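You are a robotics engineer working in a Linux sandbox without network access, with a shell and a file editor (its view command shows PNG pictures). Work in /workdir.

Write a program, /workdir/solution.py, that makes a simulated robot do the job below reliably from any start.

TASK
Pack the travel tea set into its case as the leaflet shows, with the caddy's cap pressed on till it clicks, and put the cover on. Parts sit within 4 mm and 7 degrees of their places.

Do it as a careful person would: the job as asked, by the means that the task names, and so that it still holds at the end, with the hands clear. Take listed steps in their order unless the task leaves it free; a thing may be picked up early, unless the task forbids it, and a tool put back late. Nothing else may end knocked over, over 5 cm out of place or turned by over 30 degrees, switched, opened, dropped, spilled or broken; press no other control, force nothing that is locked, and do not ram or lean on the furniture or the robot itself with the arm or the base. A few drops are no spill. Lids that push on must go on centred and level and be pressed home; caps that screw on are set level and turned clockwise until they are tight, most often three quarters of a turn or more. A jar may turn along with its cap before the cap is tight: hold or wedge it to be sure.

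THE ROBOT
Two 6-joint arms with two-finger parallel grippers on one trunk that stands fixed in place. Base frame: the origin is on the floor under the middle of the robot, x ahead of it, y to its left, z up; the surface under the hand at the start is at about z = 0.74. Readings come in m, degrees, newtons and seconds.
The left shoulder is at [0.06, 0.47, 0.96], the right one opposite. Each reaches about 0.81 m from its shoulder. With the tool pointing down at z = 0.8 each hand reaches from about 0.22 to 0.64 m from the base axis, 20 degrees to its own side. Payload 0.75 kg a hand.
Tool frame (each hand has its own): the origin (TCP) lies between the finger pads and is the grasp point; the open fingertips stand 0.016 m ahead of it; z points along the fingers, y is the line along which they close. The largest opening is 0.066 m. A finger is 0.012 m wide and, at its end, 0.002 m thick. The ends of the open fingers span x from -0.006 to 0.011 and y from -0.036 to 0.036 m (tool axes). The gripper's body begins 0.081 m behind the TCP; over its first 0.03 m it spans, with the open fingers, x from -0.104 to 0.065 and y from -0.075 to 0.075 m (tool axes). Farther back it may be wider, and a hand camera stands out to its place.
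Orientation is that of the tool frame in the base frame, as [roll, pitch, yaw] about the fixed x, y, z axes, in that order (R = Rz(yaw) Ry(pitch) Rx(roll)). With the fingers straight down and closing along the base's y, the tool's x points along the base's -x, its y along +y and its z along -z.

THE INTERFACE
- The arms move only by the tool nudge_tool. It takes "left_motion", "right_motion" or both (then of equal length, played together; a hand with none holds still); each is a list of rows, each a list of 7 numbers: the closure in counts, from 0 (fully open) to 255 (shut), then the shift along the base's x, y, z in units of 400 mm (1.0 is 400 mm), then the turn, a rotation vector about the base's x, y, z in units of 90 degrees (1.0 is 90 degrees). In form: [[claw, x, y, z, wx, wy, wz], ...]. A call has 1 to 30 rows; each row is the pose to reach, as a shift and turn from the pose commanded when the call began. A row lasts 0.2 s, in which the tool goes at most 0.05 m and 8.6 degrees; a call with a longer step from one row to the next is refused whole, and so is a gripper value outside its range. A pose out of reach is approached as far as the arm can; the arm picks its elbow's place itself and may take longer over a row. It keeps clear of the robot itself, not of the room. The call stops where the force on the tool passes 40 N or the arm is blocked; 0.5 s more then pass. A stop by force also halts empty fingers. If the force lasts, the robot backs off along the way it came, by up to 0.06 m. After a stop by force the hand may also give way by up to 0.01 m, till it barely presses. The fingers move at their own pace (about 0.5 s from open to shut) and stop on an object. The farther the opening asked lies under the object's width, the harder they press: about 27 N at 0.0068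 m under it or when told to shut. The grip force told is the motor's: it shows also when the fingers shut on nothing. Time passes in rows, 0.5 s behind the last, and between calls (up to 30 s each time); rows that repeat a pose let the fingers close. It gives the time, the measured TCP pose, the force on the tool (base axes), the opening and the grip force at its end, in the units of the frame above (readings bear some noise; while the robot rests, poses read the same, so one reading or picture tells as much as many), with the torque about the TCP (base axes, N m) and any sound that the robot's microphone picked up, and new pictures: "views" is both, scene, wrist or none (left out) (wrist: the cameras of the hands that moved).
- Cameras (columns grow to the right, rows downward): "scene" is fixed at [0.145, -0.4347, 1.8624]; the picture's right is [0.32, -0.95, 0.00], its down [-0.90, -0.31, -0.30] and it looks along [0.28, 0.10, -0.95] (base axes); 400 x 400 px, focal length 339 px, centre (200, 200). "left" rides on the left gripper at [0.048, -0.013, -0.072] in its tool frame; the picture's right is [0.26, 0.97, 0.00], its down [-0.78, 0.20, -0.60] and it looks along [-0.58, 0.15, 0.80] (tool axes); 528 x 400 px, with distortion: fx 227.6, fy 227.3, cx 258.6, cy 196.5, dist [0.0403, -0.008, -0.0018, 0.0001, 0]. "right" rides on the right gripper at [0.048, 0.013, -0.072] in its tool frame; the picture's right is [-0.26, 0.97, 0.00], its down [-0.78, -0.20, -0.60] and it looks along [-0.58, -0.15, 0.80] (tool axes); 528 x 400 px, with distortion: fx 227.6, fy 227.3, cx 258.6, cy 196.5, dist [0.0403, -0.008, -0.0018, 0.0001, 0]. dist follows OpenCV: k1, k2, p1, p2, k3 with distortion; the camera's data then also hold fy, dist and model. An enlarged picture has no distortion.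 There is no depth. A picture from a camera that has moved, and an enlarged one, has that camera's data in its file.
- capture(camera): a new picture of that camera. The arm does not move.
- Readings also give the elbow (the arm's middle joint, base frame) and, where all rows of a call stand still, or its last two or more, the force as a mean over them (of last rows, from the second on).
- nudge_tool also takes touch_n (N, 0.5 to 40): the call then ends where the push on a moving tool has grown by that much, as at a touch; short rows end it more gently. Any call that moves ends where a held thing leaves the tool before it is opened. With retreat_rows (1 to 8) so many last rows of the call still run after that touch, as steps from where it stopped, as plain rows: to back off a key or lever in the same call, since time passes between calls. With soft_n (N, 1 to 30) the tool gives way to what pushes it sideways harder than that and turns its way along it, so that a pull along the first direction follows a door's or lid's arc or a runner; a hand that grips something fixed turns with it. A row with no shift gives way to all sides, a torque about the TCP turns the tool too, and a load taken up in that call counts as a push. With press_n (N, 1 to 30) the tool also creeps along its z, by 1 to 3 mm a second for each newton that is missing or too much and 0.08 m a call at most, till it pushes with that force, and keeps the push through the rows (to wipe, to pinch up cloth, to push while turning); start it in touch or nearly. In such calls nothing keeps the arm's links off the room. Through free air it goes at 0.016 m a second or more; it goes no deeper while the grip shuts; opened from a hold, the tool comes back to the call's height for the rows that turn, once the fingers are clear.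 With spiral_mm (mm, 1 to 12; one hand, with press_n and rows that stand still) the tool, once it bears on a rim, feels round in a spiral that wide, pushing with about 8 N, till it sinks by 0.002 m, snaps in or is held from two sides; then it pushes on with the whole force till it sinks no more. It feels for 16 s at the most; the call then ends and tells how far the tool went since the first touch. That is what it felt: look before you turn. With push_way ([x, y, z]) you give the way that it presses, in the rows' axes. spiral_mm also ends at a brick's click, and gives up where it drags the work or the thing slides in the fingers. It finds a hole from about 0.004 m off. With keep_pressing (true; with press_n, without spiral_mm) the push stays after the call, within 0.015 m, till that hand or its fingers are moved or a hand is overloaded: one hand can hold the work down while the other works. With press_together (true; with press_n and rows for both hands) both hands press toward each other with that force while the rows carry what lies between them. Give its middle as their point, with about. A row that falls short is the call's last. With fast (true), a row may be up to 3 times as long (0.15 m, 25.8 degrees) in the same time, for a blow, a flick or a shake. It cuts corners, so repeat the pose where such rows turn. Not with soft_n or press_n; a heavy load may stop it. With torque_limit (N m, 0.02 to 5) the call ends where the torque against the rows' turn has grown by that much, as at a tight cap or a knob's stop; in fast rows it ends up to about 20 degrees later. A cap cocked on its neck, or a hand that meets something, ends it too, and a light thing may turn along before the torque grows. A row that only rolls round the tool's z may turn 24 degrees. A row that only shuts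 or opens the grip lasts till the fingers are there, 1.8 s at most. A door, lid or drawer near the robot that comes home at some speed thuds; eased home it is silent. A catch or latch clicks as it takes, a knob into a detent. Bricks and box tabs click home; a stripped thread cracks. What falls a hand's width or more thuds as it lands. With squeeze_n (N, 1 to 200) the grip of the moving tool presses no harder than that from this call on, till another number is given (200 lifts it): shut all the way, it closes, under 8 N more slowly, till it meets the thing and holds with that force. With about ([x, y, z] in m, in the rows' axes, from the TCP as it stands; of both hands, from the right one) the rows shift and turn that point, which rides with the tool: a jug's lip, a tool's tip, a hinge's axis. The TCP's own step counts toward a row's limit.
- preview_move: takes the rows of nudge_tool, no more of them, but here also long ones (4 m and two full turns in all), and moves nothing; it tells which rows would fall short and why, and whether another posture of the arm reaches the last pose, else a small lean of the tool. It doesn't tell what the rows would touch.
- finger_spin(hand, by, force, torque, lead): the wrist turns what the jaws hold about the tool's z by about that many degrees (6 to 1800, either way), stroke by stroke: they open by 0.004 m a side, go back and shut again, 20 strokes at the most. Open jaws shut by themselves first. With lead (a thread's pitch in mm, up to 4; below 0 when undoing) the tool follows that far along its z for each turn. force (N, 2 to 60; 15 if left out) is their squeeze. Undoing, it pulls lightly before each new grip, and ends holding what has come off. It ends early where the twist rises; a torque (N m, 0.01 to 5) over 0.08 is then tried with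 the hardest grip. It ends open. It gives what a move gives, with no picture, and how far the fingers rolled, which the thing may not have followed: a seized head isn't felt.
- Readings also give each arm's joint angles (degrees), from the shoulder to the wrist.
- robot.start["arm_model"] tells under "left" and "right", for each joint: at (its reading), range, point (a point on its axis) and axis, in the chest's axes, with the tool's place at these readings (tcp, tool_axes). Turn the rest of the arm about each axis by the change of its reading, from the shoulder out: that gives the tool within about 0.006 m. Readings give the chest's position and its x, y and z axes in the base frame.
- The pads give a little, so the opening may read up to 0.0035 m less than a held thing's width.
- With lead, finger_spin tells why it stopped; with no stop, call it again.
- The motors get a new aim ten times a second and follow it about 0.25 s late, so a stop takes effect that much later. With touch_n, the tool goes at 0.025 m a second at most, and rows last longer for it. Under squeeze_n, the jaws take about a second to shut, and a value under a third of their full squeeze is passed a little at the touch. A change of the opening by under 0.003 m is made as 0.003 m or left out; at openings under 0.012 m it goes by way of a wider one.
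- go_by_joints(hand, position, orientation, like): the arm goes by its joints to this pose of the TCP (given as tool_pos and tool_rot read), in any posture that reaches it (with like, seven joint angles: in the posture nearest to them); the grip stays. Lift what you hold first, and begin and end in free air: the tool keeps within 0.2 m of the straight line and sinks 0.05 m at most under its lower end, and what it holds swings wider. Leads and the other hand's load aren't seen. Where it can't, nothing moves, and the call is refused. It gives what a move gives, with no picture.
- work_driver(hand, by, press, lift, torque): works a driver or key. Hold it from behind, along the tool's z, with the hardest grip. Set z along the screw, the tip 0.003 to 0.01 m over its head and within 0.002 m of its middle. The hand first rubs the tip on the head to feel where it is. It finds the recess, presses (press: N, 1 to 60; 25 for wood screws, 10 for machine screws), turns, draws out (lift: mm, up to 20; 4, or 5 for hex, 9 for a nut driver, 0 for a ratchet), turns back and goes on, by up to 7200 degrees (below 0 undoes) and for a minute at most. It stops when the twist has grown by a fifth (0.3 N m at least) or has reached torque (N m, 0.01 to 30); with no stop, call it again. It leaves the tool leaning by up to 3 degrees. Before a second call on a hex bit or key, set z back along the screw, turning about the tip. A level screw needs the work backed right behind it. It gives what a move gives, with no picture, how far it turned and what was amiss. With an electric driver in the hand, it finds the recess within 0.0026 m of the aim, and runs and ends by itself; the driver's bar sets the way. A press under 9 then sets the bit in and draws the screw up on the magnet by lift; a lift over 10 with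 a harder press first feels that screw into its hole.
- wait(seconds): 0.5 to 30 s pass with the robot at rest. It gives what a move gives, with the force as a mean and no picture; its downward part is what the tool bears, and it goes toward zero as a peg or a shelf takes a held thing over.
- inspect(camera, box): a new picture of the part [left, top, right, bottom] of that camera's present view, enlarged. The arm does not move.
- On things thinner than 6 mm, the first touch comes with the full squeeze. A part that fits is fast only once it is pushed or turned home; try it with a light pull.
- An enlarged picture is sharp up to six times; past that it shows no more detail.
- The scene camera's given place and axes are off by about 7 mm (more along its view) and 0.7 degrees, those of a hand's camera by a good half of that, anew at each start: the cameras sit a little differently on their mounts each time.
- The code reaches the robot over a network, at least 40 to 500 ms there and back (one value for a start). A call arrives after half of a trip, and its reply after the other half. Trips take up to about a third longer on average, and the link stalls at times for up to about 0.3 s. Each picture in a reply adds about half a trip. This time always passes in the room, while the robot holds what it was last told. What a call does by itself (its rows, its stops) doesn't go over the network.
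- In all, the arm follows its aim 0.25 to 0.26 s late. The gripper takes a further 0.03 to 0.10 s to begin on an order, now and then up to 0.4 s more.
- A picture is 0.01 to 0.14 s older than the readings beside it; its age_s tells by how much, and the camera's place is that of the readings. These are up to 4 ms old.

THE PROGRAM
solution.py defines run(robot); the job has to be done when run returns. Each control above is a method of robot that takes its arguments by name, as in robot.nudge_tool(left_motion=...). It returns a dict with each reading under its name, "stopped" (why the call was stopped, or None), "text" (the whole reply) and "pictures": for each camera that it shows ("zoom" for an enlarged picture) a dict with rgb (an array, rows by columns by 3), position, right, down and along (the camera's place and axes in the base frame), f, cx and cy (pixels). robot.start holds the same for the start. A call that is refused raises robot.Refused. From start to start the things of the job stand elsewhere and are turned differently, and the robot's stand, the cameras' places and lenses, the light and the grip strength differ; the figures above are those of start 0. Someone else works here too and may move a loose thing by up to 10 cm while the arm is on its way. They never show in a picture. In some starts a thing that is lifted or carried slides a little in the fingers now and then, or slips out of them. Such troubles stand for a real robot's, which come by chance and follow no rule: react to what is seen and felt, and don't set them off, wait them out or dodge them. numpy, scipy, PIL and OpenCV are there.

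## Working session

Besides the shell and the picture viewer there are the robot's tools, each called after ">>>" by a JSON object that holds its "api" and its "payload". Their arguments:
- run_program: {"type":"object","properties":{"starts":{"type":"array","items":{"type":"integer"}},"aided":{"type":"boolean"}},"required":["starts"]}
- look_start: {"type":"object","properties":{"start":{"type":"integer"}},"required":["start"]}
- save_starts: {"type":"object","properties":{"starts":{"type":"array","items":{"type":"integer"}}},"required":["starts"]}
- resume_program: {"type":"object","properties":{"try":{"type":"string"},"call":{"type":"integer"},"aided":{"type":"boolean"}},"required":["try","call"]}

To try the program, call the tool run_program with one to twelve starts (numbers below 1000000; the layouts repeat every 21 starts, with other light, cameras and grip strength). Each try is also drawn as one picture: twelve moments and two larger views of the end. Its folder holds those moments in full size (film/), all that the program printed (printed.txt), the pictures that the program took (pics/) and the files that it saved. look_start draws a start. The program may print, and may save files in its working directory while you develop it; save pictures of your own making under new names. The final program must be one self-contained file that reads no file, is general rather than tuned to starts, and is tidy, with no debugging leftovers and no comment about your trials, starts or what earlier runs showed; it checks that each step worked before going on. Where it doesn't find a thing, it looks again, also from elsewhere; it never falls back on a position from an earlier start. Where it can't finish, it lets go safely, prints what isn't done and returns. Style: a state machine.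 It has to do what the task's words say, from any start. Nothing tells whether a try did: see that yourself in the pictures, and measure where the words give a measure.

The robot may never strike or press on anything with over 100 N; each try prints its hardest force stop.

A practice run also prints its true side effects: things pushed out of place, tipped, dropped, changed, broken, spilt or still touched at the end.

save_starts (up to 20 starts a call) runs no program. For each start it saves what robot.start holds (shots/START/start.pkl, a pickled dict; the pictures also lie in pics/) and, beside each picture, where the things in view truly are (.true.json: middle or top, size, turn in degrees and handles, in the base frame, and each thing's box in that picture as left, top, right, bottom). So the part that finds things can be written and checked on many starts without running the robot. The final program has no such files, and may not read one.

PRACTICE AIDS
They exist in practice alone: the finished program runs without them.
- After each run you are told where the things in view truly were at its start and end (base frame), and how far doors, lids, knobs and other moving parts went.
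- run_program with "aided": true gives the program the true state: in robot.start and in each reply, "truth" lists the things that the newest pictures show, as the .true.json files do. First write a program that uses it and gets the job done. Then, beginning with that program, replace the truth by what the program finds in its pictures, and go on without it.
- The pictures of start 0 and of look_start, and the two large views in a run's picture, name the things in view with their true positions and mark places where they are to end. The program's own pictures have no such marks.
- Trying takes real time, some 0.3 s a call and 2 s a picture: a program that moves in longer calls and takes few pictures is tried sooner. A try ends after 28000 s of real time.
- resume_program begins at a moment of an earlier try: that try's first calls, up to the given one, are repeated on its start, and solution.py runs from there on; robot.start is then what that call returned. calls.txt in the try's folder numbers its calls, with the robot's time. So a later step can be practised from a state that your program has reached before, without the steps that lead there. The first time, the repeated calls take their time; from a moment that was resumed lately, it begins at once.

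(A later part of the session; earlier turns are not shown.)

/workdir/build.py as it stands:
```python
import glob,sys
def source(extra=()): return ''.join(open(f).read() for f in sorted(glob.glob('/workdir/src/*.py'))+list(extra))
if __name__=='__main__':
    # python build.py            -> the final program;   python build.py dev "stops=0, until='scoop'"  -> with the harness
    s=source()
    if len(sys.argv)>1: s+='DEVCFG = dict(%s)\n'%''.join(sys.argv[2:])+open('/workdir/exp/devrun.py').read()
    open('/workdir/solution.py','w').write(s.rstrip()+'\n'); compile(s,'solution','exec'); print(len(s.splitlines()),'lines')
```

```bash
cd /workdir && cat src/h_job.py
```

```text
# ---------------------------------------------------------------- the job

# Hand poses for a look at the whole worktop: x, y, z, azimuth and tilt of the fingers.
VIEWPOINTS = {
    "left": [(0.33, 0.25, 1.03, 0, -10), (0.44, 0.26, 1.00, -20, -20), (0.52, 0.30, 0.97, -10, 5),
             (0.44, 0.24, 0.99, 55, -5), (0.40, 0.13, 0.99, -5, -15), (0.32, 0.05, 1.02, -10, -10),
             (0.50, 0.12, 0.96, -38, 12), (0.35, 0.09, 1.00, -52, -10), (0.44, 0.22, 0.98, -115, -5)],
    "right": [(0.46, -0.58, 1.03, -20, -15), (0.34, -0.54, 1.07, 0, -10), (0.43, -0.28, 1.01, -50, -5),
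              (0.33, -0.22, 1.03, 0, -10), (0.42, -0.23, 1.00, 30, -20), (0.34, -0.09, 1.00, 52, -10),
              (0.48, -0.12, 0.96, 40, 12), (0.43, -0.25, 0.98, 115, -5)]}
STEPS = [["scoop"], [name for name in PARTS if "cup" in name], ["pot", "pitcher", "caddy"], ["cap"], ["infuser"], ["lid"], ["cover"]]


class Job:
    """The state machine: each state is a method that returns the next state, or None at the end."""

    def __init__(self, robot):
        self.arms, self.refused = [Arm(robot, hand) for hand in HANDS], robot.Refused
        self.scene, self.tries, self.done = Scene(self.arms), collections.Counter(), []
        self.arm, self.name, self.leg = self.arms[0], None, None
        # While a thing is held: the tool's pose in its frame as last seen, and as when it last lay firm.
        self.grip = self.grasped = None

    def run(self):
        state = self.survey
        while state:
            state = self.step(state)
        left = [name for name in SEATS if name not in self.done]
        print("Not done: " + ", ".join(left) if left else "The set is packed and covered.")

    def step(self, state):
        try:
            return state()
        except (Blocked, self.refused):
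            self.tries["blocked"] += 1
            return self.recover if self.tries["blocked"] < 15 else self.finish if self.tries["blocked"] < 18 else None

    # -------- the thing in hand

    @property
    def body(self):
        return self.scene.bodies[self.name]

    @property
    def parent(self):
        """What the thing is about to be set on, unless that is a free spot."""
        return SEATS[self.name][0] if self.leg.goal is None else None

    @property
    def depth(self):
        """How far the thing has to go in."""
        return SEATS[self.name][2] * MM if self.parent else 0.0

    def holding(self):
        return self.arm.width > 6 * MM

    def slid(self):
        """Whether the grip is no longer the one that the leg was planned for."""
        change = log6(inv(self.leg.grip) @ self.grip)
        return norm(change[:3]) > 7 * MM or norm(change[3:]) > 6 * DEG

    def rest(self):
        """The pose in which the thing is to be left."""
        planned = self.leg.leave @ inv(self.leg.grip)
        if not self.parent:
            return planned
        seat = self.scene.seat(self.name)
        if self.body.shape.round:
            return pose(levelled(planned)[:3, :3], seat[:3, 3])
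        return max(equivalents(self.name, seat, self.arm), key=lambda T: T[:3, 0] @ planned[:3, 0])

    def aim(self, height):
        """The tool pose that holds the thing at a height over its place."""
        return shifted(self.rest(), height * UP) @ self.grip

    def gap(self):
        """How far the highest point of the thing's foot is from being down."""
        return foot(self.body.shape, inv(self.rest()) @ self.arm.tool @ inv(self.grip))

    # -------- moving and looking

    def cloud(self):
        """Points on the working hand and on what it holds."""
        cloud = hand_cloud(self.arm.width)
        return cloud if self.grip is None else np.r_[cloud, load_cloud(self.body.shape, self.grip)]

    def lift(self):
        """Take the working hand up till it clears all that stands on the table."""
        T = raised(self.arm.tool, self.cloud())
        if T[2, 3] > self.arm.tool[2, 3] + 3 * MM:
            self.arm.follow(self.arm.solve(self.arm.drawn_in(between(self.arm.tool, T, 9)))[0])

    def travel(self, T):
        """Take the working hand over everything to a tool pose, or to above it."""
        self.lift()
        cloud, bodies = self.cloud(), self.scene.others(None if self.grip is None else self.name)
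        self.arm.follow(route(self.arm, self.arm.drawn_in(raised(T, cloud), 11 * MM), cloud, bodies))

    def park(self, arm):
        self.arm, side = arm, arm.side
        T = pose(pointing(side * 45 * DEG), arm.given_base[:3, 3] + [0.21, side * 0.21, 0.08])
        if norm((arm.tool - T)[:3, 3]) > 0.06:
            self.travel(T)

    def use(self, arm, opening):
        """Get the other arm out of an arm's way, and open this one's fingers."""
        self.park(self.arms[1 - self.arms.index(arm)])
        self.arm = arm
        if abs(arm.width - opening) > 2 * MM:
            self.lift()
            arm.grip(opening)

    def tour(self, count):
        """Take both hands to their viewpoints in turn, a little differently each time."""
        aside = (count + 1) % 3 - 1
        for arm in self.arms:
            self.use(arm, OPEN)
            for x, y, z, azimuth, tilt in VIEWPOINTS[arm.hand]:
                self.travel(pose(pointing((azimuth + 12 * aside) * DEG, tilt * DEG), (x, y + 0.03 * aside, z)))
                yield arm

    def look(self, focus=None):
        """Update the scene and the grip from a new shot. Returns the shot and the fits made in it."""
        shot, scene = self.arm.look(), self.scene
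        shot.mask_fingers()
        if self.grip is None:
            return shot, scene.observe(shot, None, focus)
        fit, slid = in_hand(shot, self.name, self.grasped, scene.others(self.name) if self.name in PARTS else ())
        fits = {self.name: fit} if fit.support > 0.6 else {}
        self.grip = inv(fit.T) @ shot.tool if fits else self.grip
        self.grasped = self.grip if slid else self.grasped
        scene.put(self.name, shot.tool @ inv(self.grip))
        fits.update(scene.observe(shot, self.name, focus))
        shot.mask(self.body.shape, shot.tool @ inv(self.grip))
        return shot, fits

    def confirm(self, name):
        """Look at a thing; if it does not show where it should, look for it round about. Returns
        whether it is still within a few millimetres and degrees of where it was taken to be."""
        before = self.scene.bodies[name].T
        shot, fits = self.look(name)
        if name not in fits:
            self.scene.find([shot], [name], around(before[:3, 3], 0.13))
        change = self.scene.bodies[name].T - before
        turned = change[:3, 2] if SHAPES[name].round else change[:3, :3] * 0.7
        return name not in self.scene.lost and norm(change[:3, 3]) < 0.012 and norm(turned) < 8 * DEG

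    def push(self, T):
        """Press down at a tool pose, harder and harder till the cap snaps home, and ease off."""
        for depth in np.arange(3, 31, 3) * MM:
            if "snap" in self.arm.heard or self.arm.push > 26:
                break
            self.arm.follow(self.arm.solve(shifted(T, -depth * UP)[None])[0], learn=0)
        self.arm.straight(self.arm.tool, learn=0)

    # -------- states

    def survey(self):
        """Find everything from all viewpoints."""
        self.scene = Scene(self.arms)
        self.scene.survey([arm.look() for arm in self.tour(self.tries["survey"])])
        self.tries["survey"] += 1
        return self.select if "case" in self.scene.bodies else self.survey if self.tries["survey"] < 3 else self.finish

    def select(self):
        """Choose the next thing in the leaflet's order, and how to take it."""
        scene, tries = self.scene, self.tries
        step = next(filter(None, ([name for name in step if name not in self.done] for step in STEPS)), [])
        for name in ("case", *SEATS) if step else ():
            if name in scene.lost and tries["search", name] < (6 if name in ("case", *step) else 2):
                self.name = name
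                return self.search
        ready = [name for name in step if name not in scene.lost and tries[name] < 9]
        if not ready or "case" in scene.lost:
            return self.finish
        for name in ready:
            if scene.seated(name, tries[name]):
                self.name = name
                return self.accept
        self.leg = plan(scene, self.arms, self.name) if self.name in ready else None
        self.leg = self.leg or min(filter(None, (plan(scene, self.arms, name) for name in ready)),
                                   key=lambda leg: leg.cost, default=None)
        self.name = self.leg.name if self.leg else ready[0]
        tries[self.name] += 1
        if not self.leg:
            return self.make_room
        bare = norm((self.body.T - scene.seat(self.name))[:2, 3]) > 0.03
        return self.preview if bare and (self.parent in PARTS or self.name == "cover") else self.approach

    def make_room(self):
        """No grip will do: look at the thing afresh, and the next time move a neighbour away."""
        scene, places = self.scene, np.array([self.body.middle, self.scene.seat(self.name)[:3, 3]])
        self.tries["room"] += 1
        if self.tries["room"] % 2:
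            scene.lost.add(self.name)
            return self.select
        apart = {body.name: norm(places - body.middle, axis=1).min()
                 for body in scene.others(self.name, *scene.packed) if body.name in PARTS}
        near = sorted((name for name in apart if apart[name] < 0.15), key=apart.get)
        self.leg = next(filter(None, (plan(scene, self.arms, name, aside=True) for name in near)), None)
        self.name = self.leg.name if self.leg else self.name
        return self.approach if self.leg else self.select

    def search(self):
        """Look for a lost thing round where it was, and every other time from all viewpoints."""
        scene, name, shots = self.scene, self.name, []
        self.tries["search", name] += 1
        if name in scene.bodies and self.tries["search", name] % 2:
            point = self.body.middle * [1, 1, 0] + (TABLE + 0.02) * UP
            options = {arm: outlooks(arm, point, scene.others()) for arm in self.arms}
            self.use(min(options, key=lambda arm: options[arm][1]), OPEN)
            for T in options[self.arm][0]:
                self.travel(T)
                shots.append(self.look()[0])
            area = around(point, 0.16)
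        else:
            shots = [self.look()[0] for _ in self.tour(self.tries["search", name] // 2)]
            area = AREAS.get(name, WORKTOP)
        scene.find(shots, scene.lost.intersection(PARTS) if name in PARTS else [name], area)
        if name not in scene.lost:
            self.tries["search", name] += self.tries["search", name] % 2
        return self.select

    def preview(self):
        """Look at a seat that the thing will hide, from where the hand will be."""
        self.use(self.leg.arm, OPEN)
        self.travel(shifted(self.leg.leave, (self.depth + 0.02) * UP))
        if not self.confirm("case"):
            return self.select
        if self.parent != "case":
            self.look(self.parent)
        return self.approach

    def approach(self):
        """Bring the open fingers round the thing, looking at it on the way."""
        leg, arm, (_, depth, _, opening) = self.leg, self.leg.arm, HOLDS[self.name]
        hold = inv(leg.origin) @ leg.take

        def take():
            if not self.body.shape.round:
                return self.body.T @ hold
            swing = Rotation.from_rotvec(np.cross(leg.origin[:3, 2], self.body.T[:3, 2])).as_matrix()
            return pose(swing @ leg.origin[:3, :3], self.body.T[:3, 3]) @ hold

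        self.use(arm, opening)
        self.travel(backed(take(), BACK_OFF))
        for by in (BACK_OFF, 0.03):
            arm.straight(arm.drawn_in(backed(take(), by)))
            if not self.confirm(self.name):
                return self.select
        leg.take, leg.origin = take(), self.body.T
        arm.settle(backed(leg.take, depth + 0.01), 1.2 * MM)
        return self.grasp if arm.settle(leg.take, 1.8 * MM, learn=4.5 * MM) < 4.5 * MM else self.withdraw

    def grasp(self):
        grip = pinched(self.name, self.leg.grip @ inv(self.leg.take) @ self.arm.tool)
        self.arm.grip(0.0)
        if not self.holding() or not -12 * MM < self.arm.width - HOLDS[self.name][2] < 3.5 * MM:
            self.arm.grip(HOLDS[self.name][3])
            return self.withdraw
        self.grip = self.grasped = grip
        return self.carry

    def withdraw(self):
        """Back off from a grasp that did not come about."""
        self.arm.shunned.append(self.leg.take)
        self.arm.straight(self.arm.drawn_in(backed(self.arm.tool, BACK_OFF)), learn=0)
        self.confirm(self.name)
        return self.select

    def carry(self):
        """Lift the thing, see how it lies in the fingers, and take it over its place."""
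        self.lift()
        self.look()
        if self.slid():
            self.leg = diverted(self.scene, self.leg, self.grip, aside=False)
        self.travel(self.aim(0.0))
        return self.line_up if self.holding() else self.recover

    def line_up(self):
        """Bring the thing down to just over its place by eye."""
        arm, scene, before = self.arm, self.scene, self.scene.bodies["case"].T
        for height in (22 * MM, 7 * MM, None) if self.parent else (12 * MM, None):
            shot, fits = self.look("case" if self.parent else None)
            if self.parent and "case" in scene.strays:
                scene.find([shot], ["case"], around(before[:3, 3], 0.13))
            if self.parent and ("case" in scene.lost or self.name not in fits):
                return self.retry
            if self.slid() or norm((scene.bodies["case"].T - before)[:3, 3]) > 0.012:
                self.leg = diverted(scene, self.leg, self.grip, aside=False)
                return self.carry
            if height:
                arm.straight(arm.drawn_in(self.aim(self.depth + height)))
        return self.insert if self.parent else self.set_down

    def set_down(self):
        """Lower the thing onto a free spot till it stands."""
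        for height in (6 * MM, -1.5 * MM):
            self.arm.straight(self.aim(height), 0.004, learn=0)
            if self.arm.tool[2, 3] > self.aim(height)[2, 3] + 4 * MM:
                break
        return self.release

    def insert(self):
        """Lower the thing into its seat. Where it meets a rim, circle on that to find the way in."""
        arm, depth = self.arm, self.depth
        arm.heard = ""
        arm.settle(self.aim(depth + 3.5 * MM), 0.9 * MM)
        for radius in (0.0, 1.7, 3.2):
            entry = self.aim(max(depth - 7 * MM, -2 * MM))
            if radius:
                arm.follow(arm.solve(pose(None, circle(radius, 0, 14)[:, :3]) @ entry)[0], learn=0)
            arm.straight(entry, 0.004, learn=0)
            if self.gap() < depth - 3 * MM:
                arm.straight(self.aim(-2 * MM), 0.004, learn=0)
                self.look()
                if -8 * MM < self.gap() < max(2.8 * MM, 0.35 * depth):
                    if self.name == "cap":
                        self.push(self.aim(0.0))
                    elif self.name in NESTED and norm((arm.tool - self.aim(0.0))[:2, 3]) > 1.1 * MM:
                        arm.settle(self.aim(0.8 * MM), 0.9 * MM, learn=2.5 * MM)
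                    return self.release
        return self.release if "snap" in arm.heard else self.retry

    def retry(self):
        """The thing has not gone in: try again, and every third time set it aside for a new grip."""
        self.tries["retry", self.name] += 1
        if self.tries["retry", self.name] % 3 == 0 or "case" in self.scene.lost:
            self.leg = diverted(self.scene, self.leg, self.grip, aside=True)
        return self.carry

    def release(self):
        arm = self.arm
        self.scene.put(self.name, arm.tool @ inv(self.grip))
        if not self.parent:
            self.scene.enter(self.name, self.scene.flat(self.name, self.body.T) if self.name == "scoop" else self.body.T)
        self.scene.lost.add(self.name)
        arm.straight(arm.tool, learn=0)
        self.grip = None
        arm.grip(min(HOLDS[self.name][2] + LET_GO, OPEN))
        arm.straight(arm.drawn_in(backed(arm.tool, 0.05)), 0.008, learn=0)
        return self.check

    def check(self):
        """See where the thing has come to rest."""
        self.scene.lost.discard(self.name)
        self.confirm(self.name)
        if self.name == "cap" and "snap" in self.arm.heard:
            self.scene.put(self.name, self.scene.seat(self.name))
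        return self.select

    def accept(self):
        """A thing sits where it belongs. The cap also has to have snapped home."""
        if self.name == "cap" and not any("snap" in arm.heard for arm in self.arms) and self.tries["press"] < 2:
            return self.press
        self.scene.pack(self.name)
        self.done.append(self.name)
        return self.select

    def press(self):
        """Push the cap home with the shut fingertips."""
        arm, R = self.leg.arm, self.leg.leave[:3, :3]
        corner = np.array([PAD_X - 5.1 * np.clip(R[2, 0] / 0.1, -1, 1), 0.0, TIP]) * MM
        touch = pose(R, apply(self.body.T, self.body.shape.height * UP) - R @ corner)
        self.tries["press"] += 1
        self.use(arm, 0.0)
        self.travel(shifted(touch, 0.02 * UP))
        arm.settle(shifted(touch, 5 * MM * UP), 1.2 * MM)
        self.push(touch)
        arm.straight(arm.drawn_in(shifted(touch, 0.04 * UP)), learn=0)
        arm.grip(OPEN)
        return self.check

    def recover(self):
        """After a stop: rise, and go on with what is in the hand, or look for what has left it."""
        if self.leg:
            self.leg.arm.shunned.append(self.leg.take if self.grip is None else self.leg.leave)
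        if self.grip is not None:
            self.arm.grip(0.0)
            if not self.holding():
                self.scene.put(self.name, self.arm.tool @ inv(self.grip))
                self.scene.lost.add(self.name)
                self.grip = None
        self.lift()
        if self.grip is not None:
            return self.retry
        return self.select if "case" in self.scene.bodies else self.survey

    def finish(self):
        """Put back whatever is still held, and take both hands clear."""
        if self.grip is not None:
            self.travel(self.leg.take)
            self.arm.straight(self.leg.take, 0.006, learn=0)
            self.grip = None
            self.arm.grip(OPEN)
        for arm in sorted(self.arms, key=lambda arm: arm is not self.arm):
            self.park(arm)


def run(robot):
    Job(robot).run()
```

```bash
cd /workdir && rm -rf src_025 && cp -r src src_025 && python build.py dev "stops=3, blocked=8, calls=1100, wall=2700" && cat exp/devrun.py
```

```text
1984 lines


# ======== development harness
import pickle, time, traceback, copy, os
np.set_printoptions(suppress=True, precision=1, linewidth=200)
DEV = dict(blocked=6, stops=2, calls=1000, cpu=500, wall=2400, until=None, quiet=False)
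DEV.update(DEVCFG)
class Abort(Exception): pass
NAMES = {'fitted tea case':'case','clay brewing pot':'pot','sharing pitcher':'pitcher','sealed travel caddy':'caddy','steel infuser':'infuser','clay pot lid':'lid','bamboo tea scoop':'scoop','bamboo case cover':'cover','travel caddy cap':'cap','tea ware board':'board'}
class Logged:
    def __init__(s, robot):
        s.robot, s.start, s.Refused, s.log, s.tag, s.truth, s.stops, s.t0, s.c0 = robot, robot.start, robot.Refused, [], "", [], 0, time.time(), time.process_time()
        s.log.append(dict(name="start", tag="", args={}, out=dict(robot.start)))
    def __getattr__(s, name):
        def call(**k):
            o = getattr(s.robot, name)(**k); d = dict(o)
            d["pictures"] = {c: {a: b for a, b in p.items() if a != "rgb"} for c, p in (o.get("pictures") or {}).items()}
            s.log.append(dict(name=name, tag=s.tag, args=k, out=d))
            if name == "capture": s.truth = o.get("truth") or []
            s.stops += bool(o.get("stopped") and "left the" not in o["stopped"])
            for line in o["text"].splitlines():
                if not line.startswith(("left_", "right_", "left joints", "right joints", "clock", "chest", "taken", "truth", "stops so")): print("   TEXT", len(s.log) - 1, line[:130])
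            if s.stops > DEV["stops"] or len(s.log) > DEV["calls"] or time.process_time() - s.c0 > DEV["cpu"] or time.time() - s.t0 > DEV["wall"]: raise Abort()
            return o
        return call
def snapshot(job):
    rs = [(a.robot, a.reply) for a in job.arms]
    for a in job.arms: a.robot, a.reply = None, {k: v for k, v in a.reply.items() if k not in ("pictures", "truth")}
    import io
    class P(pickle.Pickler):
        def persistent_id(s, o):
            if isinstance(o, Shape): return "shape:" + next((n for n, v in SHAPES.items() if v is o), "case")
            if isinstance(o, type) and o.__module__ == Job.__module__: return "class:" + o.__name__
            if isinstance(o, Shot): return "shot:"
        def reducer_override(s, o):
            if type(o).__module__ == Job.__module__ and not isinstance(o, type): return object.__new__, (type(o),), o.__dict__
            return NotImplemented
    f = io.BytesIO(); P(f).dump(job)
    for a, (r, y) in zip(job.arms, rs): a.robot, a.reply = r, y
    return f.getvalue()
def terr(robot, name, T):
    c = apply(T, SHAPES[name].middle)
    ts = [t for t in robot.truth if NAMES.get(t["name"]) == name or ("cup" in name and t["name"] == "tasting cup")]
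    if not ts: return "-"
    t = min(ts, key=lambda t: norm(np.array(t["centre"]) - c))
    return "%s tilt %.0f/%s" % ((c - t["centre"]) / MM, lean(T) / DEG, t["tilt"]) + ("" if SHAPES[name].round else " yaw %.1f" % ((heading(T) / DEG - t["yaw"] + 90) % 180 - 90))
def run(robot):
    import contextlib
    with open("trace.txt", "w", buffering=1) as f, contextlib.redirect_stdout(f): run_(robot)
    lines = open("trace.txt").read().splitlines()
    print("\n".join(l[:250] for l in lines[-2:]))
def run_(robot):
    robot = Logged(robot); job = Job(robot); snaps = {}
    out = []
    look0 = Job.look
    def look(s, focus=None, *a, **k):
        snaps["look", len(robot.log)] = (focus, snapshot(s))
        r = look0(s, focus, *a, **k); B = s.scene.bodies; F = r[1]
        print("   look %d: %d seen%s" % (len(robot.log) - 1, len(F), " LOST %s" % s.scene.lost if s.scene.lost else ""),
              "| %s %s %s" % (focus, "%.2f" % F[focus].support if focus in F else "UNSEEN", terr(robot, focus, B[focus].T)) if focus else "",
              "| held %.2f %s grip %s" % (F[s.name].support if s.name in F else -1, terr(robot, s.name, s.arm.tool @ inv(s.grip)), log6(inv(s.leg.grip) @ s.grip) / [MM, MM, MM, DEG, DEG, DEG]) if s.grip is not None else "")
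        return r
    Job.look = look
    straight0, init0 = Arm.straight, Blocked.__init__
    def straight(s, T, *a, **k):
        straight0(s, T, *a, **k); s.miss = (s.tool - T)[:3, 3] / MM
        if robot.tag in ("set_down", "press", "insert"): print("      %d miss" % (len(robot.log) - 1), s.miss, "f", np.array(s.reply[s.hand + "_contact_force"]), "gap %.1f" % (job.gap() / MM) if job.grip is not None else "")
    Arm.straight = straight
    def init(s, *a): print("   BLOCKED", len(robot.log) - 1, str(a)[:80], [f.name for f in traceback.extract_stack()[-6:-1]]); init0(s, *a)
    Blocked.__init__ = init
    state = job.survey
    try:
        while state:
            robot.tag = state.__name__; snaps["state", len(robot.log) - 1, state.__name__] = snapshot(job)
            a = job.arm
            if state.__name__ == "approach":
                g = job.leg; print("== %s %s cost %.1f tilt %.0f/%.0f %s" % (job.name, g.arm.hand, g.cost, 180 - lean(g.take) / DEG, 180 - lean(g.leave) / DEG, "seat" if g.goal is None else np.round(g.goal[:3, 3], 3).tolist()),
                                   "t=%.0f cpu=%.0f wall=%.0f" % (max(a.reply["clock"] for a in job.arms), time.process_time() - robot.c0, time.time() - robot.t0))
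            elif state.__name__ not in ("select", "grasp", "check"):
                print("%d %s %s" % (len(robot.log) - 1, state.__name__, job.name), "w=%.1f f=%s" % (a.width / MM, np.array(a.reply[a.hand + "_contact_force"])))
            if DEV["until"] in job.done or job.tries["blocked"] > DEV["blocked"]: break
            state = job.step(state)
    except Exception:
        print(traceback.format_exc()[-900:])
    Job.look, Arm.straight, Blocked.__init__ = look0, straight0, init0
    pickle.dump((robot.log, snaps), open("log.pkl", "wb"))
    print("END calls=%d t=%.0f cpu=%.0f wall=%.0f" % (len(robot.log), max(a.reply["clock"] for a in job.arms), time.process_time() - robot.c0, time.time() - robot.t0), "left:", [n for n in SEATS if n not in job.done], {k: v for k, v in job.tries.items() if k not in SEATS and k != "survey" and v or v > 2})
```

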